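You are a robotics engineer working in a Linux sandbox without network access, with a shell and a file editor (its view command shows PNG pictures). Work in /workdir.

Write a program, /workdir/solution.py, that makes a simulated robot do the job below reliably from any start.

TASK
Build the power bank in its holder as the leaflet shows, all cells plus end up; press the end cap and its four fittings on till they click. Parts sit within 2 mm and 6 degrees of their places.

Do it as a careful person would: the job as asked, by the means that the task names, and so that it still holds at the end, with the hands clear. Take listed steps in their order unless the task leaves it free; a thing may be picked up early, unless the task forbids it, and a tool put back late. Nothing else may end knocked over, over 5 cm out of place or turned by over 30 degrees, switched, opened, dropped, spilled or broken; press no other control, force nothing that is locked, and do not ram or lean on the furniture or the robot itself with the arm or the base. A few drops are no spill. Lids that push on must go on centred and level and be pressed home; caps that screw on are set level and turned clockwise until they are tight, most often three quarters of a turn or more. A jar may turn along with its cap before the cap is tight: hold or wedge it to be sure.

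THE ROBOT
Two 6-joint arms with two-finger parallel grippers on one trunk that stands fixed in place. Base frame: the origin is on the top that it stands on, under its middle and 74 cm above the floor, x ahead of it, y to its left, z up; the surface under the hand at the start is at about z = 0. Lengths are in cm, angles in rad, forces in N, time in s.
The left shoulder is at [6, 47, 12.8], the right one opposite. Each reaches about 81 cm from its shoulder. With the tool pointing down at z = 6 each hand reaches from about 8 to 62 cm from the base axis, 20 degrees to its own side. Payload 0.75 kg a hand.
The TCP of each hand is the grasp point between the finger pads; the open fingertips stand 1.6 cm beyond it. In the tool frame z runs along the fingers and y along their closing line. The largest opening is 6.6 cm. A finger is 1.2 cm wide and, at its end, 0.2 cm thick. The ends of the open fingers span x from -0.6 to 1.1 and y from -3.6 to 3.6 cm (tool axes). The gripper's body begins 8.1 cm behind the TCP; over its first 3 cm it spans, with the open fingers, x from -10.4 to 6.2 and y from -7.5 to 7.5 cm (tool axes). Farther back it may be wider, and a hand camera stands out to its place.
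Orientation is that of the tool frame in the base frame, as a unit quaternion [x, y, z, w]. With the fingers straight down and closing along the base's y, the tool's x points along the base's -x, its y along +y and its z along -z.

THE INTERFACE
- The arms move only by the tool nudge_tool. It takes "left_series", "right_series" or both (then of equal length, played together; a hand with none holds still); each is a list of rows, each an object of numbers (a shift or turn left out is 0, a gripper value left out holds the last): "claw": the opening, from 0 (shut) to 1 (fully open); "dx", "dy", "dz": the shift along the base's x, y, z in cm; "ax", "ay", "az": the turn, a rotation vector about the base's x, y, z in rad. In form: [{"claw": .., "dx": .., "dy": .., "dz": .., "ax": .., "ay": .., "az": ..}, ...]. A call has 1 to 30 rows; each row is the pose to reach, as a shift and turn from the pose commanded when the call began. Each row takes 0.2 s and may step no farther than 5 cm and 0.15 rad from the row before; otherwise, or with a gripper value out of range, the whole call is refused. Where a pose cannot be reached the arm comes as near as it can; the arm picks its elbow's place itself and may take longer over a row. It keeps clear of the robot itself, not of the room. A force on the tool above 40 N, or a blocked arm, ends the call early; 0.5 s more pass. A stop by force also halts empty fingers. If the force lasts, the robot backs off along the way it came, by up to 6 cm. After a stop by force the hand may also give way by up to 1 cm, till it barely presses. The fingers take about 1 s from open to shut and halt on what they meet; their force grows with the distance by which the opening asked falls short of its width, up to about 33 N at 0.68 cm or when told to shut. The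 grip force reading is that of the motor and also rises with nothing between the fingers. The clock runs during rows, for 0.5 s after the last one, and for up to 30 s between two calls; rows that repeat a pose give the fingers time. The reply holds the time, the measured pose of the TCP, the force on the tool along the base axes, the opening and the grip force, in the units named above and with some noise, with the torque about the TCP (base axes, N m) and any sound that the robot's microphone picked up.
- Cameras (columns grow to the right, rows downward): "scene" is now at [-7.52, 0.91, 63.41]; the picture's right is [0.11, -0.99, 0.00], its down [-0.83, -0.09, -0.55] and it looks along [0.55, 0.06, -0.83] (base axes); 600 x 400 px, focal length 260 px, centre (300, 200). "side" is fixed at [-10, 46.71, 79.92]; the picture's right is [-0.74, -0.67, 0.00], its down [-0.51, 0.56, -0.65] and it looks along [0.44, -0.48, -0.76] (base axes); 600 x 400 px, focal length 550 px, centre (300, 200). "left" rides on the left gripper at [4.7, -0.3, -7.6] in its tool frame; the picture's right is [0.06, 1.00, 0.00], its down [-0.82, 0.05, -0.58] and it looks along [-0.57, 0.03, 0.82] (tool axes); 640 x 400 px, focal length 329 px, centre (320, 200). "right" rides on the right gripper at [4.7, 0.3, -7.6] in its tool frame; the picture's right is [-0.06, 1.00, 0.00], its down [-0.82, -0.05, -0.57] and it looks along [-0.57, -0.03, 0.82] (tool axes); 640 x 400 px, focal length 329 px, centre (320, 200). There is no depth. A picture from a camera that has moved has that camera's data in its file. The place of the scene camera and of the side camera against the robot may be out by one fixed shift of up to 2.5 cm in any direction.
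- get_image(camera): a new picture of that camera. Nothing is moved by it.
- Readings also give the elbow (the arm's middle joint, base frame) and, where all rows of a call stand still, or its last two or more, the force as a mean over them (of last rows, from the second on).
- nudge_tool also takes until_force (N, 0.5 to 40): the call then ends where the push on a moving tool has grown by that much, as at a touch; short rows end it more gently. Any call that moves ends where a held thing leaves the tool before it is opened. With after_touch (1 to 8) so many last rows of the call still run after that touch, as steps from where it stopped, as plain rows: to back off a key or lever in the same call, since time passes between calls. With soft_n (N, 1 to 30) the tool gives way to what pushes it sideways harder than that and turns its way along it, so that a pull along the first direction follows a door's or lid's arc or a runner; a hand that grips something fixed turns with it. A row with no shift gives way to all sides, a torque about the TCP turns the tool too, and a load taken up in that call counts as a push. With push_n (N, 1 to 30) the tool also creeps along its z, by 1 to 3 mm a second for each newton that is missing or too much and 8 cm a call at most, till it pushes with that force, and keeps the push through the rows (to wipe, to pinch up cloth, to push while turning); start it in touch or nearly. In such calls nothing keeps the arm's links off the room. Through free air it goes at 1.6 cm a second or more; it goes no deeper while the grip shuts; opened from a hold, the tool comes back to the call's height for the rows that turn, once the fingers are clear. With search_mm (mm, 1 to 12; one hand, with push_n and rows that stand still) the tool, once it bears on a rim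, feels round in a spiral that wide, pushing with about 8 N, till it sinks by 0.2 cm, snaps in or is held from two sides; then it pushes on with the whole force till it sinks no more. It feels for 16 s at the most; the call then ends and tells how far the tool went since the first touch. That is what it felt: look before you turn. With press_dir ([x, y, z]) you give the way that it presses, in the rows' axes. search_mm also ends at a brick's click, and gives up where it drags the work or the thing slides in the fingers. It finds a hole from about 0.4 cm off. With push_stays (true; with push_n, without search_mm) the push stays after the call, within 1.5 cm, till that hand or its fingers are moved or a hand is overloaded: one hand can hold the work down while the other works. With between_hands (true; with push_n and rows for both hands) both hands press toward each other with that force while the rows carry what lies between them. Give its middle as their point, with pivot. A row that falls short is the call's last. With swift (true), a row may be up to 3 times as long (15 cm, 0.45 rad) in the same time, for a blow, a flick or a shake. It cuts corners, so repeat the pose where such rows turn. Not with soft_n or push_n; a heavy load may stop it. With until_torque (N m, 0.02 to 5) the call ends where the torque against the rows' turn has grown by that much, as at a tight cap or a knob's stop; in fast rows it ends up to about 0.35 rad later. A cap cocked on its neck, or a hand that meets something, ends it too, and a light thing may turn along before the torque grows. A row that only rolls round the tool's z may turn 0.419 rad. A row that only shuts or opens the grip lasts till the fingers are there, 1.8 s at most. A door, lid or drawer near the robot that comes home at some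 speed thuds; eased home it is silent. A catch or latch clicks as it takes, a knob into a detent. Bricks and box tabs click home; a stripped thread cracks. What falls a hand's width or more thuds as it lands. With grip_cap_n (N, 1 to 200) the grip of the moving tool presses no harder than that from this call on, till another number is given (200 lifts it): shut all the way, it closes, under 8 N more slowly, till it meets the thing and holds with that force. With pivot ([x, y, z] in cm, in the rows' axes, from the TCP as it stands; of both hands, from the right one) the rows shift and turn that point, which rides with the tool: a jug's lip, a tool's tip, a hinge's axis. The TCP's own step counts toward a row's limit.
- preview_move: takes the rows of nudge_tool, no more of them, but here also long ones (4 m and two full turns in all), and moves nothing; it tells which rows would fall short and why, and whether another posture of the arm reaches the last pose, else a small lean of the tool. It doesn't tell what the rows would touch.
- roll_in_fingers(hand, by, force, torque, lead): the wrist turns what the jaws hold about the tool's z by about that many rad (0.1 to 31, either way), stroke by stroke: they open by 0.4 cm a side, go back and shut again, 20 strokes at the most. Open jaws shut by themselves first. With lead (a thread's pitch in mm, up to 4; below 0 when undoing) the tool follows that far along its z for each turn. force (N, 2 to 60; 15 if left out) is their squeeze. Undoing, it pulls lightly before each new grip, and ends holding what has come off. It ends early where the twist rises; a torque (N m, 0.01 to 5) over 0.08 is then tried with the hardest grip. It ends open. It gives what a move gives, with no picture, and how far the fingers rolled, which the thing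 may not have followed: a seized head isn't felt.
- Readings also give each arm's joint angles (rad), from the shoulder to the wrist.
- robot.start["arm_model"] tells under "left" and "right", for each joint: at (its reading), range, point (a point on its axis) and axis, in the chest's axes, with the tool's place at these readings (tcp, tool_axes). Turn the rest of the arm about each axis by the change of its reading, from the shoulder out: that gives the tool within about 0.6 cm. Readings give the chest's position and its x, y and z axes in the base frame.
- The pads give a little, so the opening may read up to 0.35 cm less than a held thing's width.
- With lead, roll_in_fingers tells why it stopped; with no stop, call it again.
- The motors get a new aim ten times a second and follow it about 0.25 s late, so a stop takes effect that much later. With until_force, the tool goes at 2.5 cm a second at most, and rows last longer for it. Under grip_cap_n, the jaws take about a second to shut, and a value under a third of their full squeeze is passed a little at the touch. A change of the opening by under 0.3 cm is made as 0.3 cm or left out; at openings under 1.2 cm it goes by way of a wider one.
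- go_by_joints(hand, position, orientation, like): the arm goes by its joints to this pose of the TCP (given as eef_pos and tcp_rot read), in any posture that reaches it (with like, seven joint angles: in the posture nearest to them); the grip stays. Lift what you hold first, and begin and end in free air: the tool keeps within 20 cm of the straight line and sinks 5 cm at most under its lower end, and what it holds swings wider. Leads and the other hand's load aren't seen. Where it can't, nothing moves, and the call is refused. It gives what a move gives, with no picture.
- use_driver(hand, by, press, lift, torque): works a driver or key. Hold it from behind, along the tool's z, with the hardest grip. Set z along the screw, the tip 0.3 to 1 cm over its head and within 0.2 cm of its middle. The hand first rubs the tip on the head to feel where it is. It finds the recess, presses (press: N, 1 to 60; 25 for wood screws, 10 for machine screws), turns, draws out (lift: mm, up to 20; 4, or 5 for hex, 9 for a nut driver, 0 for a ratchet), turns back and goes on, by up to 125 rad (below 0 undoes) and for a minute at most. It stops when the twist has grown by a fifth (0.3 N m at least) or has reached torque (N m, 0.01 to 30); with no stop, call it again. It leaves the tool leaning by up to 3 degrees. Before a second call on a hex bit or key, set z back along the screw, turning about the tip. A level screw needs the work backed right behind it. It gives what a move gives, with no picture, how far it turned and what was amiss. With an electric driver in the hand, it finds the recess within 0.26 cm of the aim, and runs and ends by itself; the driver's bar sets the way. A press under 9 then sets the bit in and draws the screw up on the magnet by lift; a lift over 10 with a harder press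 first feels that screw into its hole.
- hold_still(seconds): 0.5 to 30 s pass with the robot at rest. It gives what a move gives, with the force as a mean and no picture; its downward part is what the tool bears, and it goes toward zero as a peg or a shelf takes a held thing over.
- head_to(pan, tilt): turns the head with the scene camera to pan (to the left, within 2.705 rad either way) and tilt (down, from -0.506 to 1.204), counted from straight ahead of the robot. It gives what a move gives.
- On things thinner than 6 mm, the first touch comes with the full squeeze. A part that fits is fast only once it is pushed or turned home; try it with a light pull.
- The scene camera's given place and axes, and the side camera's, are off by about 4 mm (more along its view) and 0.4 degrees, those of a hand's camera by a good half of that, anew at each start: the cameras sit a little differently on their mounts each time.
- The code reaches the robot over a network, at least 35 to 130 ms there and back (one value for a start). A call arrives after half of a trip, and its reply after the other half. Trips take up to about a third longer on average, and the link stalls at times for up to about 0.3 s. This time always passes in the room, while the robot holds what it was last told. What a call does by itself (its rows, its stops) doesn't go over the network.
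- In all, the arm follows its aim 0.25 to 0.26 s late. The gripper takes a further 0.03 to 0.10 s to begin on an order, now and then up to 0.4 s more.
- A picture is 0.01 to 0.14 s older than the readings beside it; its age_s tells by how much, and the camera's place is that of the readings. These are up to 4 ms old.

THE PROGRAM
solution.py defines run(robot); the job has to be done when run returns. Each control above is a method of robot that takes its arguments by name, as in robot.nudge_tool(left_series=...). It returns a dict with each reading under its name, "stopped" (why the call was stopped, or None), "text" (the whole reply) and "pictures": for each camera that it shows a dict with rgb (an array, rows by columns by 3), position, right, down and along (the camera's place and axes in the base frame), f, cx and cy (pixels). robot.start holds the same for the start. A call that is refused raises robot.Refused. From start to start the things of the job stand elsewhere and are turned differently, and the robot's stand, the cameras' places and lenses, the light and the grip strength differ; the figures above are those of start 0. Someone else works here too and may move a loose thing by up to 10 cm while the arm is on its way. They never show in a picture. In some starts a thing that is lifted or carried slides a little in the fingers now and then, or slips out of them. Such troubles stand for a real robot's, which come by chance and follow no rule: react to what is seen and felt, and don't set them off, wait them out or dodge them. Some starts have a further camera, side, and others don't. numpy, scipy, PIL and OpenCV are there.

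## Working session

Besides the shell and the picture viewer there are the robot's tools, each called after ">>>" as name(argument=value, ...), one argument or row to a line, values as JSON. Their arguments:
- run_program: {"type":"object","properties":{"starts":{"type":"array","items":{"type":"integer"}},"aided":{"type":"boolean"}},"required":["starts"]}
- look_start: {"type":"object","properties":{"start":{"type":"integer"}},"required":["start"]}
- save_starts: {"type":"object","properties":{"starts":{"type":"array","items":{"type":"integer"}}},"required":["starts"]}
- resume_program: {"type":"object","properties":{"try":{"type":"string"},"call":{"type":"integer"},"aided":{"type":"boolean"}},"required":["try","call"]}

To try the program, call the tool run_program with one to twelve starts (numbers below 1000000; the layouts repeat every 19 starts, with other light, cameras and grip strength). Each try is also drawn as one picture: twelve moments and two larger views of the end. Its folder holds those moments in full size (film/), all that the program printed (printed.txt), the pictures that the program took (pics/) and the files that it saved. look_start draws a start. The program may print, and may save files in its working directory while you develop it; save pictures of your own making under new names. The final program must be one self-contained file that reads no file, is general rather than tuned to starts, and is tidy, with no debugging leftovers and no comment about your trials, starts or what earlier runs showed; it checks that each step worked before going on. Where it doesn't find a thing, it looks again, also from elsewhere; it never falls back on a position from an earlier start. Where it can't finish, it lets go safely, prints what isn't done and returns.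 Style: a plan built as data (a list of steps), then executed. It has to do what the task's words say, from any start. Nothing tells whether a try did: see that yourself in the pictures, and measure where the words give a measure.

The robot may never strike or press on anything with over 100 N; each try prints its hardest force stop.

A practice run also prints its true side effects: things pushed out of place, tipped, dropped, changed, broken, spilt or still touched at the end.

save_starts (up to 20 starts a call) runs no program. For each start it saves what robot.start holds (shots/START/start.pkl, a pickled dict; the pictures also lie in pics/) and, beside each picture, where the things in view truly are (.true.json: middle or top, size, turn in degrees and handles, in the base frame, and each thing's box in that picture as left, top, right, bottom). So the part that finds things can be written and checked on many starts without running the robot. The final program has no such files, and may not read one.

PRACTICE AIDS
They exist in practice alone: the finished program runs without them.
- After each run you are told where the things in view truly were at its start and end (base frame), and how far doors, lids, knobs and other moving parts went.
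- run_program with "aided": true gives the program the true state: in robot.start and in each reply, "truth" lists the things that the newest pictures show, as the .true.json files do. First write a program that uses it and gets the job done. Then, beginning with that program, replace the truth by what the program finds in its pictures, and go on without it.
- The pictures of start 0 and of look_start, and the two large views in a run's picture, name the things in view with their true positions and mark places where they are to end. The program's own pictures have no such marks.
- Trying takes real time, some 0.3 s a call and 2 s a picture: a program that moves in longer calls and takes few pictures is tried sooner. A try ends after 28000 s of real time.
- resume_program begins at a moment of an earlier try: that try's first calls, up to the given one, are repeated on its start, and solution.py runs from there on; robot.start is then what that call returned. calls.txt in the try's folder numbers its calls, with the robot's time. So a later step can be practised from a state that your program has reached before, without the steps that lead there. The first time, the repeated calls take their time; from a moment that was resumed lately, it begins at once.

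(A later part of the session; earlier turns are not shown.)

>>> run_program(
  starts=[76,81,87,88,89,90,91,92,93,94,79,85],
)

```text
start 76: the program ran to its end; ended at 5041 s after 3290 calls; force stops 0; side effects: none; picture: runs/028_start76/film.png
truly, at the start (base frame, cm): purple cell middle [17.3, 20.2, 0.9], turned 93.0 degrees; purple cell middle [6.2, 8.7, 3.3], turned -2.0 degrees; purple cell middle [22.1, 12.0, 3.6], turned 53.0 degrees; purple cell middle [53.1, 27.0, 0.9], turned -90.0 degrees; purple cell middle [32.0, 16.0, 3.9], turned -90.0 degrees; purple cell middle [32.0, 11.8, 3.9], turned -90.0 degrees; orange cell spacer middle [33.1, 31.6, 1.0], turned -105.0 degrees; contact strip middle [45.8, 23.5, 1.1], turned -92.0 degrees; green charge board middle [39.8, 7.5, 1.4], turned -88.0 degrees; charge gauge middle [45.8, 7.5, 1.3], turned -90.0 degrees; blue aluminium sleeve middle [42.8, -7.0, 3.8], turned -66.0 degrees; white end cap middle [37.8, -21.5, 1.5], turned -90.0 degrees; rubber port cover middle [20.4, 4.5, 0.9], turned -1.0 degrees; rubber port cover middle [17.5, -0.7, 0.6], turned -4.0 degrees; red power button middle [27.9, -20.4, 0.9], turned -126.0 degrees; yellow torch lens middle [23.5, -3.5, 0.9], turned -32.0 degrees
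truly, at the end (base frame, cm): purple cell middle [30.4, -0.4, 4.7], turned -130.0 degrees; purple cell middle [30.3, 3.8, 4.7], turned 22.0 degrees; purple cell middle [30.3, -2.4, 4.7], turned 59.0 degrees; purple cell middle [30.3, 1.7, 4.7], turned -163.0 degrees; purple cell middle [30.4, -4.5, 4.7], turned -110.0 degrees; purple cell middle [30.4, -6.5, 4.7], turned -112.0 degrees; orange cell spacer middle [30.4, -1.4, 8.0], turned -89.0 degrees; contact strip middle [30.4, -1.4, 8.3], turned -89.0 degrees; green charge board middle [30.4, -1.4, 8.9], turned -89.0 degrees; charge gauge middle [30.4, -2.1, 8.9], turned -89.0 degrees; blue aluminium sleeve middle [30.3, -1.4, 6.0], turned -89.0 degrees; white end cap middle [30.3, -1.4, 9.9], turned -89.0 degrees; rubber port cover middle [20.4, 4.5, 0.9], turned -1.0 degrees; rubber port cover middle [30.3, 3.0, 10.5], turned 91.0 degrees; red power button middle [30.4, -4.7, 10.5], turned -90.0 degrees; yellow torch lens middle [30.4, -6.4, 10.5], turned 60.0 degrees
the cell has slipped in the fingers; trying again
the port cover is not where it was; trying again
the port cover is nowhere to be seen; trying again
the port cover is not where it was; trying again
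the port cover is nowhere to be seen; trying again
the port cover is nowhere to be seen; trying again
the port cover is nowhere to be seen; trying again
the port cover is nowhere to be seen; trying again
the port cover is nowhere to be seen; trying again
Stopped: too many tries have failed.  Not done: port cover.

start 81: the program ran to its end; ended at 1346 s after 1081 calls; force stops 1, the hardest at 40 N; side effects: none; picture: runs/028_start81/film.png
truly, at the start (base frame, cm): purple cell middle [6.3, 10.3, 3.3], turned 25.0 degrees; purple cell middle [7.3, 15.6, 0.9], turned 90.0 degrees; purple cell middle [8.5, -10.2, 0.9], turned -87.0 degrees; purple cell middle [17.4, 27.2, 3.6], turned 91.0 degrees; purple cell middle [22.0, 16.0, 3.9], turned -90.0 degrees; purple cell middle [22.0, 11.8, 3.9], turned -90.0 degrees; orange cell spacer middle [39.5, 25.2, 1.0], turned 91.0 degrees; contact strip middle [35.8, 23.5, 1.1], turned -92.0 degrees; green charge board middle [29.8, 7.5, 1.4], turned -88.0 degrees; charge gauge middle [35.8, 7.5, 1.3], turned -90.0 degrees; blue aluminium sleeve middle [35.3, -21.5, 3.8], turned -92.0 degrees; white end cap middle [27.8, -21.5, 1.5], turned -90.0 degrees; rubber port cover middle [12.1, -18.2, 0.9], turned -178.0 degrees; rubber port cover middle [1.4, -18.1, 0.6], turned -102.0 degrees; red power button middle [6.8, 5.6, 0.6], turned -84.0 degrees; yellow torch lens middle [17.1, -25.7, 0.9], turned -104.0 degrees
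truly, at the end (base frame, cm): purple cell middle [20.3, -6.7, 4.7], turned 27.0 degrees; purple cell middle [20.2, 1.5, 4.7], turned 38.0 degrees; purple cell middle [20.2, 3.5, 4.7], turned 168.0 degrees; purple cell middle [20.2, -0.5, 4.7], turned 153.0 degrees; purple cell middle [20.2, -4.6, 4.7], turned -115.0 degrees; purple cell middle [20.2, -2.6, 4.7], turned -114.0 degrees; orange cell spacer middle [20.2, -1.6, 8.0], turned 90.0 degrees; contact strip middle [20.2, -1.5, 8.3], turned -90.0 degrees; green charge board middle [20.2, -1.6, 8.9], turned -90.0 degrees; charge gauge middle [20.2, -2.3, 8.9], turned -90.0 degrees; blue aluminium sleeve middle [20.3, -1.6, 6.0], turned -90.0 degrees; white end cap middle [20.3, -1.6, 9.9], turned -90.0 degrees; rubber port cover middle [20.3, 2.8, 10.5], turned 91.0 degrees; rubber port cover middle [20.3, 0.4, 10.5], turned 90.0 degrees; red power button middle [20.3, -4.9, 10.5], turned -49.0 degrees; yellow torch lens middle [20.3, -6.6, 10.5], turned -104.0 degrees
the right hand does not rise; trying again
the port cover has slipped in the fingers; trying again
The power bank is built.

start 87: the program ran to its end; ended at 1105 s after 924 calls; force stops 0; side effects: none; picture: runs/028_start87/film.png
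truly, at the start (base frame, cm): purple cell middle [26.6, 20.2, 3.9], turned -90.0 degrees; purple cell middle [14.9, 16.8, 3.3], turned 73.0 degrees; purple cell middle [18.1, 14.7, 0.9], turned 87.0 degrees; purple cell middle [32.0, 20.2, 3.9], turned -90.0 degrees; purple cell middle [32.0, 16.0, 3.9], turned -90.0 degrees; purple cell middle [32.2, -13.3, 3.6], turned 129.0 degrees; orange cell spacer middle [39.4, 26.9, 1.0], turned 97.0 degrees; contact strip middle [45.8, 23.5, 1.1], turned -92.0 degrees; green charge board middle [39.8, 7.5, 1.4], turned -88.0 degrees; blue aluminium sleeve middle [45.4, -19.3, 3.8], turned 58.0 degrees; white end cap middle [37.8, -21.5, 1.5], turned -90.0 degrees; rubber port cover middle [16.2, -12.0, 0.6], turned 36.0 degrees; rubber port cover middle [23.2, -26.4, 0.9], turned -119.0 degrees; yellow torch lens middle [21.0, -1.4, 0.6], turned -57.0 degrees; power bank base middle [30.3, -1.5, 2.3], turned -90.0 degrees; steel bank holder middle [30.3, -1.5, 1.3], turned -90.0 degrees
truly, at the end (base frame, cm): purple cell middle [30.3, -4.6, 4.7], turned -115.0 degrees; purple cell middle [30.3, 1.5, 4.7], turned 79.0 degrees; purple cell middle [30.3, 3.6, 4.7], turned 176.0 degrees; purple cell middle [30.3, -0.5, 4.7], turned -114.0 degrees; purple cell middle [30.3, -2.6, 4.7], turned -114.0 degrees; purple cell middle [30.3, -6.7, 4.7], turned 163.0 degrees; orange cell spacer middle [30.3, -1.5, 8.0], turned 90.0 degrees; contact strip middle [30.3, -1.5, 8.3], turned -90.0 degrees; green charge board middle [30.3, -1.5, 8.9], turned -90.0 degrees; charge gauge middle [30.3, -2.3, 8.9], turned -90.0 degrees; blue aluminium sleeve middle [30.2, -1.5, 6.0], turned 90.0 degrees; white end cap middle [30.3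, -1.5, 9.9], turned -90.0 degrees; rubber port cover middle [30.3, 0.5, 10.5], turned 89.0 degrees; rubber port cover middle [30.3, 2.9, 10.5], turned -90.0 degrees; red power button middle [30.3, -4.8, 10.5], turned 102.0 degrees; yellow torch lens middle [30.3, -6.5, 10.5], turned 8.0 degrees
The power bank is built.

start 88: the program ran to its end; ended at 1338 s after 1078 calls; force stops 0; side effects: none; picture: runs/028_start88/film.png
truly, at the start (base frame, cm): purple cell middle [15.6, 12.4, 3.3], turned -88.0 degrees; purple cell middle [26.6, 16.0, 3.9], turned -90.0 degrees; purple cell middle [22.8, 6.0, 3.6], turned 177.0 degrees; purple cell middle [37.3, 36.4, 0.9], turned 179.0 degrees; purple cell middle [32.0, 16.0, 3.9], turned -90.0 degrees; purple cell middle [32.0, 11.8, 3.9], turned -90.0 degrees; orange cell spacer middle [39.8, 23.5, 1.0], turned -88.0 degrees; contact strip middle [45.8, 23.5, 1.1], turned -92.0 degrees; green charge board middle [39.8, 7.5, 1.4], turned -88.0 degrees; charge gauge middle [45.8, 7.5, 1.3], turned -90.0 degrees; blue aluminium sleeve middle [46.6, -15.9, 3.8], turned 116.0 degrees; white end cap middle [37.8, -21.5, 1.5], turned -90.0 degrees; rubber port cover middle [23.3, -3.9, 0.9], turned 108.0 degrees; rubber port cover middle [24.2, -20.6, 0.9], turned -74.0 degrees; red power button middle [9.7, -1.4, 0.6], turned -27.0 degrees; yellow torch lens middle [23.6, -9.0, 0.9], turned 0.0 degrees
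truly, at the end (base frame, cm): purple cell middle [30.3, 1.6, 4.7], turned -80.0 degrees; purple cell middle [30.3, -0.4, 4.7], turned -114.0 degrees; purple cell middle [30.3, -6.6, 4.7], turned -176.0 degrees; purple cell middle [30.3, 3.7, 4.7], turned -76.0 degrees; purple cell middle [30.3, -4.5, 4.7], turned -113.0 degrees; purple cell middle [30.3, -2.5, 4.7], turned -113.0 degrees; orange cell spacer middle [30.3, -1.4, 8.0], turned -90.0 degrees; contact strip middle [30.3, -1.4, 8.3], turned -90.0 degrees; green charge board middle [30.3, -1.4, 8.9], turned -90.0 degrees; charge gauge middle [30.3, -2.2, 8.9], turned -90.0 degrees; blue aluminium sleeve middle [30.3, -1.4, 6.0], turned 90.0 degrees; white end cap middle [30.3, -1.5, 9.9], turned -90.0 degrees; rubber port cover middle [30.3, 0.5, 10.5], turned -89.0 degrees; rubber port cover middle [30.3, 2.9, 10.5], turned -89.0 degrees; red power button middle [30.3, -4.8, 10.5], turned 39.0 degrees; yellow torch lens middle [30.4, -6.5, 10.5], turned 65.0 degrees
the cell has slipped in the fingers; trying again
The power bank is built.

start 89: the program ran to its end; ended at 1314 s after 1151 calls; force stops 0; side effects: none; picture: runs/028_start89/film.png
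truly, at the start (base frame, cm): purple cell middle [17.3, 18.6, 0.9], turned 91.0 degrees; purple cell middle [26.6, 16.0, 3.9], turned -90.0 degrees; purple cell middle [22.4, -10.4, 3.6], turned 13.0 degrees; purple cell middle [32.0, 20.2, 3.9], turned -90.0 degrees; purple cell middle [32.0, 16.0, 3.9], turned -90.0 degrees; purple cell middle [32.0, 11.8, 3.9], turned -90.0 degrees; orange cell spacer middle [33.2, 31.3, 1.0], turned 44.0 degrees; contact strip middle [45.8, 23.5, 1.1], turned -92.0 degrees; green charge board middle [39.8, 7.5, 1.4], turned -88.0 degrees; charge gauge middle [45.8, 7.5, 1.3], turned -90.0 degrees; blue aluminium sleeve middle [48.0, -13.6, 3.8], turned -94.0 degrees; white end cap middle [37.8, -21.5, 1.5], turned -90.0 degrees; rubber port cover middle [13.1, -18.6, 0.6], turned -69.0 degrees; rubber port cover middle [21.1, -6.9, 0.5], turned 104.0 degrees; red power button middle [14.0, -10.0, 0.6], turned -73.0 degrees; yellow torch lens middle [19.3, 7.9, 0.6], turned 114.0 degrees
truly, at the end (base frame, cm): purple cell middle [30.2, 3.5, 4.7], turned -162.0 degrees; purple cell middle [30.3, -0.6, 4.7], turned -112.0 degrees; purple cell middle [30.3, -6.8, 4.7], turned 19.0 degrees; purple cell middle [30.3, 1.4, 4.7], turned -114.0 degrees; purple cell middle [30.3, -2.7, 4.7], turned -115.0 degrees; purple cell middle [30.3, -4.7, 4.7], turned -113.0 degrees; orange cell spacer middle [30.3, -1.6, 8.0], turned 90.0 degrees; contact strip middle [30.3, -1.7, 8.3], turned -90.0 degrees; green charge board middle [30.3, -1.7, 8.9], turned -90.0 degrees; charge gauge middle [30.3, -2.5, 8.9], turned -89.0 degrees; blue aluminium sleeve middle [30.3, -1.6, 6.0], turned -90.0 degrees; white end cap middle [30.3, -1.6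, 9.9], turned -90.0 degrees; rubber port cover middle [30.3, 2.8, 10.5], turned -89.0 degrees; rubber port cover middle [30.3, 0.4, 10.5], turned -89.0 degrees; red power button middle [30.3, -4.9, 10.5], turned -67.0 degrees; yellow torch lens middle [30.3, -6.6, 10.5], turned 120.0 degrees
the cell is not where it was; trying again
The power bank is built.

start 90: the program ran to its end; ended at 1346 s after 1126 calls; force stops 0; side effects: none; picture: runs/028_start90/film.png
truly, at the start (base frame, cm): purple cell middle [8.9, 17.9, 3.3], turned 133.0 degrees; purple cell middle [8.2, 9.2, 3.3], turned -173.0 degrees; purple cell middle [16.9, -4.8, 3.3], turned -132.0 degrees; purple cell middle [53.5, 32.1, 0.9], turned -89.0 degrees; purple cell middle [32.0, 16.0, 3.9], turned -90.0 degrees; purple cell middle [32.0, 11.8, 3.9], turned -90.0 degrees; orange cell spacer middle [31.6, 28.9, 1.0], turned 154.0 degrees; contact strip middle [45.8, 23.5, 1.1], turned -92.0 degrees; green charge board middle [39.8, 7.5, 1.4], turned -88.0 degrees; charge gauge middle [45.8, 7.5, 1.3], turned -90.0 degrees; blue aluminium sleeve middle [43.9, -18.8, 3.8], turned -92.0 degrees; white end cap middle [37.8, -21.5, 1.5], turned -90.0 degrees; rubber port cover middle [26.1, -19.6, 0.9], turned -25.0 degrees; rubber port cover middle [23.2, -4.7, 0.9], turned -110.0 degrees; red power button middle [27.8, -24.2, 0.9], turned -144.0 degrees; yellow torch lens middle [24.1, -10.4, 0.9], turned 149.0 degrees
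truly, at the end (base frame, cm): purple cell middle [30.2, -0.6, 4.7], turned 140.0 degrees; purple cell middle [30.2, -6.7, 4.7], turned 166.0 degrees; purple cell middle [30.3, -4.7, 4.7], turned -126.0 degrees; purple cell middle [30.3, 3.5, 4.7], turned 176.0 degrees; purple cell middle [30.3, -2.6, 4.7], turned -112.0 degrees; purple cell middle [30.3, 1.5, 4.7], turned -112.0 degrees; orange cell spacer middle [30.3, -1.6, 8.0], turned 90.0 degrees; contact strip middle [30.3, -1.6, 8.3], turned -90.0 degrees; green charge board middle [30.3, -1.6, 8.9], turned -90.0 degrees; charge gauge middle [30.3, -2.3, 8.9], turned -90.0 degrees; blue aluminium sleeve middle [30.3, -1.6, 6.0], turned -91.0 degrees; white end cap middle [30.3, -1.6, 9.9], turned -91.0 degrees; rubber port cover middle [30.3, 2.8, 10.5], turned -92.0 degrees; rubber port cover middle [30.3, 0.4, 10.5], turned 89.0 degrees; red power button middle [30.3, -4.9, 10.5], turned -104.0 degrees; yellow torch lens middle [30.2, -6.6, 10.5], turned -172.0 degrees
The power bank is built.

start 91: the program ran to its end; ended at 1242 s after 1013 calls; force stops 0; side effects: none; picture: runs/028_start91/film.png
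truly, at the start (base frame, cm): purple cell middle [22.3, 22.7, 3.6], turned 161.0 degrees; purple cell middle [17.6, 15.9, 0.9], turned 92.0 degrees; purple cell middle [22.4, -2.4, 3.6], turned -174.0 degrees; purple cell middle [49.7, 23.7, 3.6], turned 166.0 degrees; purple cell middle [32.0, 16.0, 3.9], turned -90.0 degrees; purple cell middle [32.0, 11.8, 3.9], turned -90.0 degrees; orange cell spacer middle [37.0, 27.3, 1.0], turned 167.0 degrees; contact strip middle [45.8, 23.5, 1.1], turned -92.0 degrees; green charge board middle [39.8, 7.5, 1.4], turned -88.0 degrees; charge gauge middle [45.8, 7.5, 1.3], turned -90.0 degrees; blue aluminium sleeve middle [47.3, -15.3, 3.8], turned -108.0 degrees; white end cap middle [37.8, -21.5, 1.5], turned -90.0 degrees; rubber port cover middle [14.9, -1.1, 0.6], turned 118.0 degrees; rubber port cover middle [12.9, -19.8, 0.6], turned -120.0 degrees; red power button middle [27.9, -17.6, 0.9], turned 136.0 degrees; yellow torch lens middle [23.9, -8.6, 0.9], turned -115.0 degrees
truly, at the end (base frame, cm): purple cell middle [30.3, -0.6, 4.7], turned 137.0 degrees; purple cell middle [30.3, 3.6, 4.7], turned -147.0 degrees; purple cell middle [30.4, -6.7, 4.7], turned -168.0 degrees; purple cell middle [30.3, 1.5, 4.7], turned 113.0 degrees; purple cell middle [30.3, -2.6, 4.7], turned -114.0 degrees; purple cell middle [30.3, -4.7, 4.7], turned -113.0 degrees; orange cell spacer middle [30.3, -1.6, 8.0], turned 90.0 degrees; contact strip middle [30.3, -1.6, 8.3], turned -90.0 degrees; green charge board middle [30.3, -1.6, 8.9], turned -90.0 degrees; charge gauge middle [30.4, -2.4, 8.9], turned -89.0 degrees; blue aluminium sleeve middle [30.3, -1.6, 6.0], turned -90.0 degrees; white end cap middle [30.3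, -1.5, 9.9], turned -90.0 degrees; rubber port cover middle [30.3, 2.9, 10.5], turned 90.0 degrees; rubber port cover middle [30.3, 0.5, 10.5], turned -90.0 degrees; red power button middle [30.3, -4.8, 10.5], turned 144.0 degrees; yellow torch lens middle [30.3, -6.5, 10.5], turned -51.0 degrees
The power bank is built.

start 92: the program ran to its end; ended at 1264 s after 999 calls; force stops 0; side effects: none; picture: runs/028_start92/film.png
truly, at the start (base frame, cm): purple cell middle [26.6, 20.2, 3.9], turned -90.0 degrees; purple cell middle [12.4, 17.5, 3.3], turned 155.0 degrees; purple cell middle [22.5, 4.4, 3.6], turned -107.0 degrees; purple cell middle [53.6, 27.2, 0.9], turned -89.0 degrees; purple cell middle [32.0, 16.0, 3.9], turned -90.0 degrees; purple cell middle [32.0, 11.8, 3.9], turned -90.0 degrees; orange cell spacer middle [32.8, 26.9, 1.0], turned 179.0 degrees; contact strip middle [45.8, 23.5, 1.1], turned -92.0 degrees; green charge board middle [39.8, 7.5, 1.4], turned -88.0 degrees; charge gauge middle [45.8, 7.5, 1.3], turned -90.0 degrees; blue aluminium sleeve middle [45.3, -21.5, 3.8], turned -92.0 degrees; white end cap middle [37.8, -21.5, 1.5], turned -90.0 degrees; rubber port cover middle [24.4, -25.2, 0.9], turned 84.0 degrees; rubber port cover middle [24.2, -21.1, 0.9], turned 133.0 degrees; red power button middle [20.9, -8.1, 0.6], turned -28.0 degrees; yellow torch lens middle [19.2, 5.7, 0.6], turned 110.0 degrees
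truly, at the end (base frame, cm): purple cell middle [30.3, -2.5, 4.7], turned -114.0 degrees; purple cell middle [30.3, 1.6, 4.7], turned 161.0 degrees; purple cell middle [30.3, -6.7, 4.7], turned -102.0 degrees; purple cell middle [30.3, 3.6, 4.7], turned 72.0 degrees; purple cell middle [30.3, -0.5, 4.7], turned -113.0 degrees; purple cell middle [30.3, -4.6, 4.7], turned -115.0 degrees; orange cell spacer middle [30.3, -1.6, 8.0], turned 90.0 degrees; contact strip middle [30.3, -1.5, 8.3], turned -90.0 degrees; green charge board middle [30.3, -1.5, 8.9], turned -90.0 degrees; charge gauge middle [30.4, -2.3, 8.9], turned -90.0 degrees; blue aluminium sleeve middle [30.3, -1.5, 6.0], turned -90.0 degrees; white end cap middle [30.3, -1.5, 9.9], turned -90.0 degrees; rubber port cover middle [30.3, 2.9, 10.5], turned 90.0 degrees; rubber port cover middle [30.3, 0.5, 10.5], turned 90.0 degrees; red power button middle [30.3, -4.8, 10.5], turned 11.0 degrees; yellow torch lens middle [30.3, -6.5, 10.5], turned 118.0 degrees
The power bank is built.

start 93: the program ran to its end; ended at 1107 s after 908 calls; force stops 0; side effects: none; picture: runs/028_start93/film.png
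truly, at the start (base frame, cm): purple cell middle [10.9, 21.5, 3.3], turned 100.0 degrees; purple cell middle [5.7, 11.3, 3.3], turned -149.0 degrees; purple cell middle [13.9, -4.5, 3.6], turned -110.0 degrees; purple cell middle [17.4, 29.7, 3.6], turned -156.0 degrees; purple cell middle [22.0, 16.0, 3.9], turned -90.0 degrees; purple cell middle [22.0, 11.8, 3.9], turned -90.0 degrees; orange cell spacer middle [27.2, 24.5, 1.0], turned 83.0 degrees; contact strip middle [35.8, 23.5, 1.1], turned -92.0 degrees; green charge board middle [29.8, 7.5, 1.4], turned -88.0 degrees; charge gauge middle [35.8, 7.5, 1.3], turned -90.0 degrees; blue aluminium sleeve middle [35.3, -21.5, 3.8], turned -92.0 degrees; white end cap middle [27.8, -21.5, 1.5], turned -90.0 degrees; rubber port cover middle [11.9, -19.8, 0.9], turned 138.0 degrees; rubber port cover middle [12.1, -15.0, 0.9], turned 137.0 degrees; red power button middle [15.0, -23.9, 0.9], turned -76.0 degrees; yellow torch lens middle [16.7, -17.6, 0.9], turned 11.0 degrees
truly, at the end (base frame, cm): purple cell middle [20.3, 1.6, 4.7], turned 166.0 degrees; purple cell middle [20.3, -4.6, 4.7], turned -171.0 degrees; purple cell middle [20.3, -6.7, 4.7], turned -104.0 degrees; purple cell middle [20.3, 3.6, 4.7], turned -90.0 degrees; purple cell middle [20.3, -2.5, 4.7], turned -113.0 degrees; purple cell middle [20.3, -0.5, 4.7], turned -113.0 degrees; orange cell spacer middle [20.3, -1.5, 8.0], turned 90.0 degrees; contact strip middle [20.3, -1.6, 8.3], turned -90.0 degrees; green charge board middle [20.3, -1.6, 8.9], turned -90.0 degrees; charge gauge middle [20.3, -2.4, 8.9], turned -89.0 degrees; blue aluminium sleeve middle [20.3, -1.5, 6.0], turned -89.0 degrees; white end cap middle [20.3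, -1.5, 9.9], turned -89.0 degrees; rubber port cover middle [20.3, 0.5, 10.5], turned 91.0 degrees; rubber port cover middle [20.2, 2.9, 10.5], turned 91.0 degrees; red power button middle [20.3, -4.8, 10.5], turned -70.0 degrees; yellow torch lens middle [20.4, -6.5, 10.5], turned 14.0 degrees
The power bank is built.

start 94: the program ran to its end; ended at 1193 s after 963 calls; force stops 0; side effects: none; picture: runs/028_start94/film.png
truly, at the start (base frame, cm): purple cell middle [22.5, 20.5, 3.6], turned -54.0 degrees; purple cell middle [12.7, 14.3, 3.3], turned 128.0 degrees; purple cell middle [17.1, -0.3, 3.3], turned 57.0 degrees; purple cell middle [47.6, 32.0, 3.6], turned -130.0 degrees; purple cell middle [32.0, 16.0, 3.9], turned -90.0 degrees; purple cell middle [32.0, 11.8, 3.9], turned -90.0 degrees; orange cell spacer middle [41.3, 29.6, 1.0], turned 80.0 degrees; contact strip middle [45.8, 23.5, 1.1], turned -92.0 degrees; green charge board middle [39.8, 7.5, 1.4], turned -88.0 degrees; charge gauge middle [45.8, 7.5, 1.3], turned -90.0 degrees; blue aluminium sleeve middle [49.0, -9.7, 3.8], turned 90.0 degrees; white end cap middle [37.8, -21.5, 1.5], turned -90.0 degrees; rubber port cover middle [20.9, -10.8, 0.6], turned -94.0 degrees; rubber port cover middle [22.1, 3.2, 0.9], turned -94.0 degrees; red power button middle [15.9, 6.9, 0.6], turned 95.0 degrees; yellow torch lens middle [12.3, -1.0, 0.6], turned -127.0 degrees
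truly, at the end (base frame, cm): purple cell middle [30.3, 3.6, 4.7], turned -79.0 degrees; purple cell middle [30.3, -0.5, 4.7], turned 134.0 degrees; purple cell middle [30.3, -6.6, 4.7], turned 63.0 degrees; purple cell middle [30.3, -2.5, 4.7], turned 175.0 degrees; purple cell middle [30.3, -4.6, 4.7], turned -114.0 degrees; purple cell middle [30.3, 1.6, 4.7], turned -113.0 degrees; orange cell spacer middle [30.3, -1.5, 8.0], turned 90.0 degrees; contact strip middle [30.3, -1.4, 8.3], turned -90.0 degrees; green charge board middle [30.3, -1.4, 8.9], turned -90.0 degrees; charge gauge middle [30.3, -2.2, 8.9], turned -90.0 degrees; blue aluminium sleeve middle [30.3, -1.4, 6.0], turned 90.0 degrees; white end cap middle [30.3, -1.5, 9.9], turned -90.0 degrees; rubber port cover middle [30.3, 2.9, 10.5], turned -91.0 degrees; rubber port cover middle [30.3, 0.5, 10.5], turned -89.0 degrees; red power button middle [30.3, -4.8, 10.5], turned 100.0 degrees; yellow torch lens middle [30.3, -6.5, 10.5], turned -123.0 degrees
the yellow lens is not where it was; trying again
The power bank is built.

start 79: the program ran to its end; ended at 1110 s after 917 calls; force stops 0; side effects: none; picture: runs/028_start79/film.png
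truly, at the start (base frame, cm): purple cell middle [16.6, 20.2, 3.9], turned -90.0 degrees; purple cell middle [9.8, 8.4, 3.3], turned -138.0 degrees; purple cell middle [7.8, -6.3, 3.3], turned -46.0 degrees; purple cell middle [18.2, 30.7, 3.6], turned -168.0 degrees; purple cell middle [22.0, 16.0, 3.9], turned -90.0 degrees; purple cell middle [22.0, 11.8, 3.9], turned -90.0 degrees; orange cell spacer middle [29.8, 23.5, 1.0], turned -88.0 degrees; contact strip middle [35.8, 23.5, 1.1], turned -92.0 degrees; green charge board middle [29.8, 7.5, 1.4], turned -88.0 degrees; charge gauge middle [35.8, 7.5, 1.3], turned -90.0 degrees; blue aluminium sleeve middle [35.3, -10.1, 3.8], turned 78.0 degrees; white end cap middle [27.8, -21.5, 1.5], turned -90.0 degrees; rubber port cover middle [14.1, -1.3, 0.9], turned 127.0 degrees; rubber port cover middle [13.6, -11.6, 0.9], turned 31.0 degrees; red power button middle [2.9, -16.0, 0.6], turned 97.0 degrees; yellow torch lens middle [-0.2, -16.2, 0.6], turned -71.0 degrees
truly, at the end (base frame, cm): purple cell middle [20.3, -0.5, 4.7], turned -83.0 degrees; purple cell middle [20.3, -6.7, 4.7], turned -132.0 degrees; purple cell middle [20.3, 1.6, 4.7], turned -41.0 degrees; purple cell middle [20.3, 3.6, 4.7], turned -71.0 degrees; purple cell middle [20.3, -4.6, 4.7], turned -115.0 degrees; purple cell middle [20.3, -2.6, 4.7], turned -114.0 degrees; orange cell spacer middle [20.3, -1.5, 8.0], turned -90.0 degrees; contact strip middle [20.3, -1.5, 8.3], turned -90.0 degrees; green charge board middle [20.3, -1.5, 8.9], turned -90.0 degrees; charge gauge middle [20.3, -2.3, 8.9], turned -90.0 degrees; blue aluminium sleeve middle [20.3, -1.5, 6.0], turned 90.0 degrees; white end cap middle [20.3, -1.5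, 9.9], turned -90.0 degrees; rubber port cover middle [20.3, 0.5, 10.5], turned 90.0 degrees; rubber port cover middle [20.3, 2.9, 10.5], turned 90.0 degrees; red power button middle [20.3, -4.8, 10.5], turned 41.0 degrees; yellow torch lens middle [20.3, -6.5, 10.5], turned -97.0 degrees
The power bank is built.

start 85: the program ran to its end; ended at 1095 s after 913 calls; force stops 0; side effects: none; picture: runs/028_start85/film.png
truly, at the start (base frame, cm): purple cell middle [26.6, 20.2, 3.9], turned -90.0 degrees; purple cell middle [10.0, 8.9, 3.3], turned -103.0 degrees; purple cell middle [10.6, 1.6, 3.3], turned -20.0 degrees; purple cell middle [32.0, 20.2, 3.9], turned -90.0 degrees; purple cell middle [32.0, 16.0, 3.9], turned -90.0 degrees; purple cell middle [32.0, 11.8, 3.9], turned -90.0 degrees; orange cell spacer middle [32.6, 28.0, 1.0], turned 177.0 degrees; contact strip middle [45.8, 23.5, 1.1], turned -92.0 degrees; green charge board middle [39.8, 7.5, 1.4], turned -88.0 degrees; charge gauge middle [45.8, 7.5, 1.3], turned -90.0 degrees; blue aluminium sleeve middle [45.3, -21.5, 3.8], turned -92.0 degrees; white end cap middle [37.8, -21.5, 1.5], turned -90.0 degrees; rubber port cover middle [27.6, -20.8, 0.9], turned -124.0 degrees; rubber port cover middle [21.1, -11.2, 0.6], turned 85.0 degrees; red power button middle [24.0, -0.1, 0.9], turned 117.0 degrees; yellow torch lens middle [13.0, -13.3, 0.6], turned -160.0 degrees
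truly, at the end (base frame, cm): purple cell middle [30.3, -2.5, 4.7], turned -112.0 degrees; purple cell middle [30.4, -6.6, 4.7], turned -128.0 degrees; purple cell middle [30.3, -4.6, 4.7], turned -44.0 degrees; purple cell middle [30.3, 3.6, 4.7], turned -114.0 degrees; purple cell middle [30.3, 1.6, 4.7], turned -113.0 degrees; purple cell middle [30.3, -0.5, 4.7], turned -113.0 degrees; orange cell spacer middle [30.3, -1.5, 8.0], turned 91.0 degrees; contact strip middle [30.3, -1.5, 8.3], turned -90.0 degrees; green charge board middle [30.3, -1.5, 8.9], turned -89.0 degrees; charge gauge middle [30.3, -2.2, 8.9], turned -89.0 degrees; blue aluminium sleeve middle [30.3, -1.5, 6.0], turned -89.0 degrees; white end cap middle [30.3, -1.5, 9.9], turned -89.0 degrees; rubber port cover middle [30.2, 2.9, 10.5], turned -89.0 degrees; rubber port cover middle [30.3, 0.5, 10.5], turned 92.0 degrees; red power button middle [30.3, -4.8, 10.5], turned -146.0 degrees; yellow torch lens middle [30.4, -6.5, 10.5], turned -150.0 degrees
The power bank is built.
```

```bash
cd /workdir && mkdir -p keep && cp -r src keep/src_028 && f() { grep -v creep runs/028_start$1/log.txt | cut -c1-160; }; f 76 | grep -E "FOUND port" | head -3;  f 76 | awk '/STEP 15/,0' | head -60; f 76 | grep -E "FOUND port|PRINT" | tail -14
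```

```text
  FOUND port cover [16.9  -0.93  0.56] z 0.03 tilt 0 yaw 177 ['0.59', '1.00']
  FOUND port cover [19.66  4.23  0.87] z 0.78 tilt 80 yaw -126 ['0.83', '0.71']
  FOUND port cover [19.7   4.4   0.85] z 0.75 tilt 79 yaw -53 ['0.62', '0.75']
STEP 15 port cover 1154 time 1845 cpu 112
 PICK 1154 port cover left [19.66  4.23  0.87] tilt 80 gap 1.4 tool z [-0.31 -0.64 -0.71]
  locate 1156 port cover agree 0.43 moved [-0.2 -0.6  0.1] mm [ 0.   0.1 -1.3] deg at [19.42  3.71  0.79] tilt 80.2
PRINT 1156 the port cover is not where it was; trying again
EXAMINE [19.65  4.17  1.  ] left [1159, 1161]
  locate 1161 mat agree 0.76 moved [ 1.6 -0.  -0. ] mm [0.  0.  0.1] deg at [35.21 -1.77  0.3 ] tilt 0.0
OVERVIEW 1163
EXAMINE [32.28 11.66  1.  ] left [1165, 1167]
  locate 1167 mat agree 0.75 moved [ 1.3  0.  -0. ] mm [-0.   0.  -0.1] deg at [35.34 -1.77  0.3 ] tilt 0.0
  locate 1167 rack agree 0.86 moved [-1.6  1.   0. ] mm [-0.  -0.   1.6] deg at [28.65 15.86  0.3 ] tilt 0.0
EXAMINE [-3.85 -3.44  1.  ] right [1171, 1173]
EXAMINE [24.19 10.11  1.  ] left [1177, 1179]
  locate 1179 mat agree 0.95 moved [-0.7 -0.  -0. ] mm [-0.   0.   0.1] deg at [35.27 -1.77  0.3 ] tilt 0.0
  locate 1179 rack agree 0.81 moved [0.8 0.1 0. ] mm [-0. -0.  0.] deg at [28.73 15.87  0.3 ] tilt 0.0
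EXAMINE [24.23 14.15  1.  ] left [1181, 1183]
  locate 1183 mat agree 0.97 moved [ 0.2  0.3 -0. ] mm [-0.  0.  0.] deg at [35.29 -1.73  0.3 ] tilt 0.0
  locate 1183 rack agree 0.70 moved [ 0.3 -0.5  0. ] mm [-0.  -0.   0.1] deg at [28.76 15.82  0.3 ] tilt 0.0
EXAMINE [24.54 18.22  1.  ] left [1185, 1187]
  locate 1187 mat agree 0.74 moved [-0.1 -0.3 -0. ] mm [-0.   0.  -0.1] deg at [35.28 -1.76  0.3 ] tilt 0.0
  locate 1187 rack agree 0.78 moved [ 0.2 -0.2  0. ] mm [-0.  -0.  -0.2] deg at [28.78 15.8   0.3 ] tilt 0.0
EXAMINE [24.29 22.22  1.  ] left [1189, 1191]
  locate 1191 mat agree 0.68 moved [ 0.1 -0.1 -0. ] mm [-0.   0.   0.1] deg at [35.29 -1.78  0.3 ] tilt 0.0
  locate 1191 rack agree 0.79 moved [ 0.1 -0.7  0. ] mm [-0.  -0.   0.1] deg at [28.79 15.73  0.3 ] tilt 0.0
EXAMINE [28.36 22.32  1.  ] left [1193, 1195]
  locate 1195 mat agree 0.86 moved [ 0.6  0.1 -0. ] mm [-0.  0. -0.] deg at [35.35 -1.77  0.3 ] tilt 0.0
  locate 1195 rack agree 0.84 moved [-0.2  0.1  0. ] mm [-0. -0.  0.] deg at [28.77 15.74  0.3 ] tilt 0.0
EXAMINE [32.37 22.37  1.  ] left [1197, 1199]
  locate 1199 mat agree 0.98 moved [ 0.3 -0.2 -0. ] mm [-0.  0. -0.] deg at [35.38 -1.79  0.3 ] tilt 0.0
  locate 1199 rack agree 0.66 moved [-0.8  2.   0. ] mm [-0.  -0.  -0.1] deg at [28.69 15.94  0.3 ] tilt 0.0
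EXAMINE [33.3  18.46  1.  ] left [1201, 1203]
  locate 1203 mat agree 0.96 moved [ 0.2 -0.1 -0. ] mm [-0.  0.  0.] deg at [35.4 -1.8  0.3] tilt 0.0
  locate 1203 rack agree 0.68 moved [-0.1 -0.   0. ] mm [-0.  -0.   0.1] deg at [28.68 15.93  0.3 ] tilt 0.0
EXAMINE [28.56 10.11  1.  ] left [1205, 1207]
  locate 1207 mat agree 0.63 moved [-1.2 -0.  -0. ] mm [-0.   0.  -0.1] deg at [35.28 -1.8   0.3 ] tilt 0.0
  locate 1207 rack agree 0.86 moved [-0.1 -0.8  0. ] mm [-0.  -0.  -0.1] deg at [28.67 15.85  0.3 ] tilt 0.0
EXAMINE [21.6  31.19  1.  ] left [1209, 1211]
  locate 1211 mat agree 0.87 moved [0.3 0.9 0. ] mm [ 0. -0.  0.] deg at [35.31 -1.71  0.3 ] tilt 0.0
EXAMINE [47.57 31.07  1.  ] left [1213, 1215]
  locate 1215 mat agree 0.99 moved [-1.5 -0.1 -0. ] mm [-0.  0. -0.] deg at [35.16 -1.71  0.3 ] tilt 0.0
EXAMINE [ 29.83 -21.42   1.  ] right [1218, 1220]
  locate 1220 mat agree 0.75 moved [-0.   1.7 -0. ] mm [0.  0.  0.1] deg at [35.16 -1.55  0.3 ] tilt 0.0
EXAMINE [ 25.08 -21.62   1.  ] right [1222, 1224]
  locate 1224 mat agree 0.67 moved [-0.6  0.4 -0. ] mm [0.  0.  0.1] deg at [35.1  -1.51  0.3 ] tilt 0.0
EXAMINE [ 47.83 -34.71   1.  ] right [1226, 1228]
EXAMINE [ 21.36 -34.56   1.  ] right [1232, 1235]
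  locate 1235 mat agree 0.57 moved [-1.2 -0.9 -0. ] mm [0. 0. 0.] deg at [34.98 -1.6   0.3 ] tilt 0.0
EXAMINE [ 29.88 -15.89   1.  ] right [1237, 1239]
  locate 1239 mat agree 0.68 moved [ 0.   0.7 -0. ] mm [ 0.   0.  -0.1] deg at [34.98 -1.53  0.3 ] tilt 0.0
EXAMINE [ 25.41 -15.81   1.  ] right [1241, 1243]
  locate 1243 mat agree 0.86 moved [ 1.6 -0.3 -0. ] mm [ 0.  0. -0.] deg at [35.14 -1.56  0.3 ] tilt 0.0
EXAMINE [44.7   7.23  1.  ] left [1246, 1248]
  locate 1248 mat agree 0.82 moved [-0.6  3.3  0. ] mm [0. 0. 0.] deg at [35.08 -1.23  0.3 ] tilt 0.0
EXAMINE [49.42 14.3   1.  ] left [1250, 1252]
  locate 1252 mat agree 0.68 moved [ 0.6 -2.9 -0. ] mm [ 0.  -0.  -0.1] deg at [35.14 -1.52  0.3 ] tilt 0.0
EXAMINE [49.31  1.07  1.  ] left [1254, 1256]
  locate 1256 mat agree 0.76 moved [-1.5 -0.  -0. ] mm [ 0.  0. -0.] deg at [34.99 -1.52  0.3 ] tilt 0.0
EXAMINE [49.68 -3.15  1.  ] right [1259, 1261]
  locate 1261 mat agree 0.79 moved [ 0.  -0.1 -0. ] mm [ 0.  0. -0.] deg at [34.99 -1.53  0.3 ] tilt 0.0
EXAMINE [49.63 -9.48  1.  ] right [1263, 1265]
  locate 1265 mat agree 0.70 moved [-0.4 -0.  -0. ] mm [ 0.  0. -0.] deg at [34.95 -1.53  0.3 ] tilt 0.0
  FOUND port cover [16.9  -0.93  0.56] z 0.03 tilt 0 yaw 177 ['0.59', '1.00']
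  FOUND port cover [19.66  4.23  0.87] z 0.78 tilt 80 yaw -126 ['0.83', '0.71']
PRINT 284 the cell has slipped in the fingers; trying again
PRINT 1156 the port cover is not where it was; trying again
PRINT 1489 the port cover is nowhere to be seen; trying again
  FOUND port cover [19.7   4.4   0.85] z 0.75 tilt 79 yaw -53 ['0.62', '0.75']
PRINT 1624 the port cover is not where it was; trying again
PRINT 1959 the port cover is nowhere to be seen; trying again
PRINT 2292 the port cover is nowhere to be seen; trying again
PRINT 2625 the port cover is nowhere to be seen; trying again
PRINT 2956 the port cover is nowhere to be seen; trying again
PRINT 3289 the port cover is nowhere to be seen; trying again
PRINT 3289 Stopped: too many tries have failed.  Not done: port cover.
```

```bash
cd /workdir && grep -B32 -A12 "does not rise" runs/028_start81/log.txt | cut -c1-170; grep -n "stopped" runs/028_start81/log.txt | cut -c1-100
```

```text
  tips in part [2.75 3.8 ]
 SETDOWN 439 cell [ 5. 15.  0.]
  grip 442 True agree 0.68 moved [0.4 0.  0.3] mm [ 0.  -0.8  0. ] deg w 1.7
   creep 443 T z 3.92 err [ 0.4  1.6 -2.5] mm [0.4 0.3 0.2] deg F [-0.7, 9.1, 0.5]
   creep 444   z 3.32 err [0.5 0.3 0.5] mm [0.7 0.1 0.5] deg F [0.2, 8.9, 1.7]
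   creep 445   z 2.82 err [ 0.  -0.6 -0.6] mm [0.  0.1 0.5] deg F [1.1, -1.2, 5.5]
   creep 446   z 2.56 err [-0.1 -0.5  0. ] mm [0.  0.1 0.5] deg F [1.2, -0.9, 5.6]
   creep 447   z 2.36 err [-0.  -0.3  0.7] mm [0.  0.1 0.4] deg F [0.4, -0.6, 4.8]
   creep 448   z 2.23 err [-0.3  0.1 -0.7] mm [0.  0.2 0.4] deg F [0.4, -1.5, 5.3]
   creep 449   z 1.97 err [-0.1  0.2  0.3] mm [-0.1  0.1  0.4] deg F [-0.8, -2.3, 5.7]
   creep 450   z 1.80 err [-0.1 -0.4  1.1] mm [-0.2  0.2  0.4] deg F [0.1, -1.1, 7.0]
   creep 451   z 1.71 err [-0.1 -0.8  1.6] mm [-0.3  0.2  0.4] deg F [-0.3, -0.2, 9.6]
  SINK 451 from [ 0.  -0.6  5.4] mm [0.  0.1 0.5] deg rests -0.36 owed 0.27 now [-0.1 -0.8 -3.6] mm [-0.3  0.2  0.4] deg
  jaws [ 0.  -0.3  0.2] mm [ 0.  -0.  -0.1] deg w 3.39
  locate 456 cell agree 0.73 moved [-2.2  0.  -0.1] mm [-0.1 -0.1  0.6] deg at [ 2.54 17.28  0.93] tilt 90.1
  POLES [456] tilt 90 [[None], [1.02]]
 PICK 456 cell right [ 4.79 14.93  0.93] tilt 90 gap 1.4 tool z [-0.49  0.51 -0.71]
  locate 461 cell agree 0.98 moved [ 1.2  1.6 -0.3] mm [ 0.   0.  -0.1] deg at [ 2.66 17.44  0.9 ] tilt 90.1
  locate 463 cell agree 0.99 moved [-0.6  0.9 -0.5] mm [ 0.2  0.2 -0.1] deg at [ 2.59 17.52  0.85] tilt 90.4
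  locate 463 cell agree 0.97 moved [-0.1  0.1 -0.1] mm [ 0.  0. -0.] deg at [ 2.59 17.54  0.84] tilt 90.5
  locate 463 cell agree 0.99 moved [-0.5  0.6 -0.4] mm [0.2 0.1 0. ] deg at [ 2.62 17.49  0.87] tilt 90.2
  locate 466 cell agree 0.98 moved [-0.1  0.1 -0. ] mm [0.2 0.2 0. ] deg at [ 2.62 17.5   0.87] tilt 90.5
  POLES [461, 463, 466] tilt 90 [[7.34, 7.71, 16.32], [None, None, None]]
   creep 467 T z 3.60 err [-1.5 -0.   1.3] mm [0.3 0.2 0.3] deg F [-1.6, -9.8, 3.1]
   creep 468   z 2.90 err [ 0.   0.9 -0.1] mm [1.  0.2 0.2] deg F [1.1, 4.9, 5.2]
   creep 469 T z 2.35 err [ 0.2 -2.6 -1.4] mm [-0.6  0.2  0.3] deg F [-4.1, -17.8, 2.9]
   creep 470   z 1.90 err [ 0.4 -0.6  0.6] mm [-0.4  0.1  0.4] deg F [-3.2, -17.9, 2.2]
  jaws [0.6 0.5 0.1] mm [ 0.3 -0.4  0.1] deg w 1.66
  grip 474 True agree 1.00 moved [ 0.  -0.1  0. ] mm [-0.2 -0.  -0.2] deg w 1.66
  tips in part [5.26 4.52]
 SETDOWN 474 cell [ 2. 18.  0.]
  grip 477 True agree 1.00 moved [ 0.1 -0.   0. ] mm [0.  0.2 0. ] deg w 1.66
PRINT 477 the right hand does not rise; trying again
 SETDOWN 478 cell [ 2. 18.  0.]
  grip 480 True agree 1.00 moved [-0.  0. -0.] mm [-0. -0. -0.] deg w 1.66
   creep 481 T z 7.32 err [-0.4  0.9  6.9] mm [ 0.8  0.2 -0.1] deg F [0.1, 4.8, 1.5]
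   creep 482 T z 6.72 err [0.9 2.  5.2] mm [ 0.8 -0.2  0. ] deg F [-1.5, -17.6, -0.3]
   creep 483   z 6.22 err [-0.   0.6  2.4] mm [ 1.2 -0.3  0.4] deg F [1.4, 5.3, 4.5]
   creep 484   z 6.26 err [-0.5  0.3  0.4] mm [ 1.3 -0.2  0.5] deg F [0.8, 5.8, 5.6]
   creep 485   z 6.09 err [-0.7 -0.8 -1.2] mm [ 1.1 -0.2  0.7] deg F [0.2, 1.9, 4.3]
   creep 486   z 5.77 err [-0.5 -1.5 -1.3] mm [ 0.7 -0.2  0.6] deg F [-2.7, -21.5, 0.6]
   creep 487   z 5.44 err [-0.3 -0.6  1.1] mm [ 0.8 -0.1  0.5] deg F [-1.8, -17.6, 0.3]
   creep 488   z 5.35 err [-0.   0.5  1.8] mm [ 0.9 -0.2  0.4] deg F [-3.6, -21.7, 1.9]
  SINK 488 from [-0.   0.6  8.4] mm [ 1.2 -0.3  0.4] deg rests -0.09 owed 0.29 now [-0.   0.5 -0.9] mm [ 0.9 -0.2  0.4] deg
  jaws [0.3 0.2 0.3] mm [-0.1 -0.   0.3] deg w 3.47
811:   call 855 {} {'stopped': 'stopped in row 1 (right hand): the force on the tool passed its limi
```

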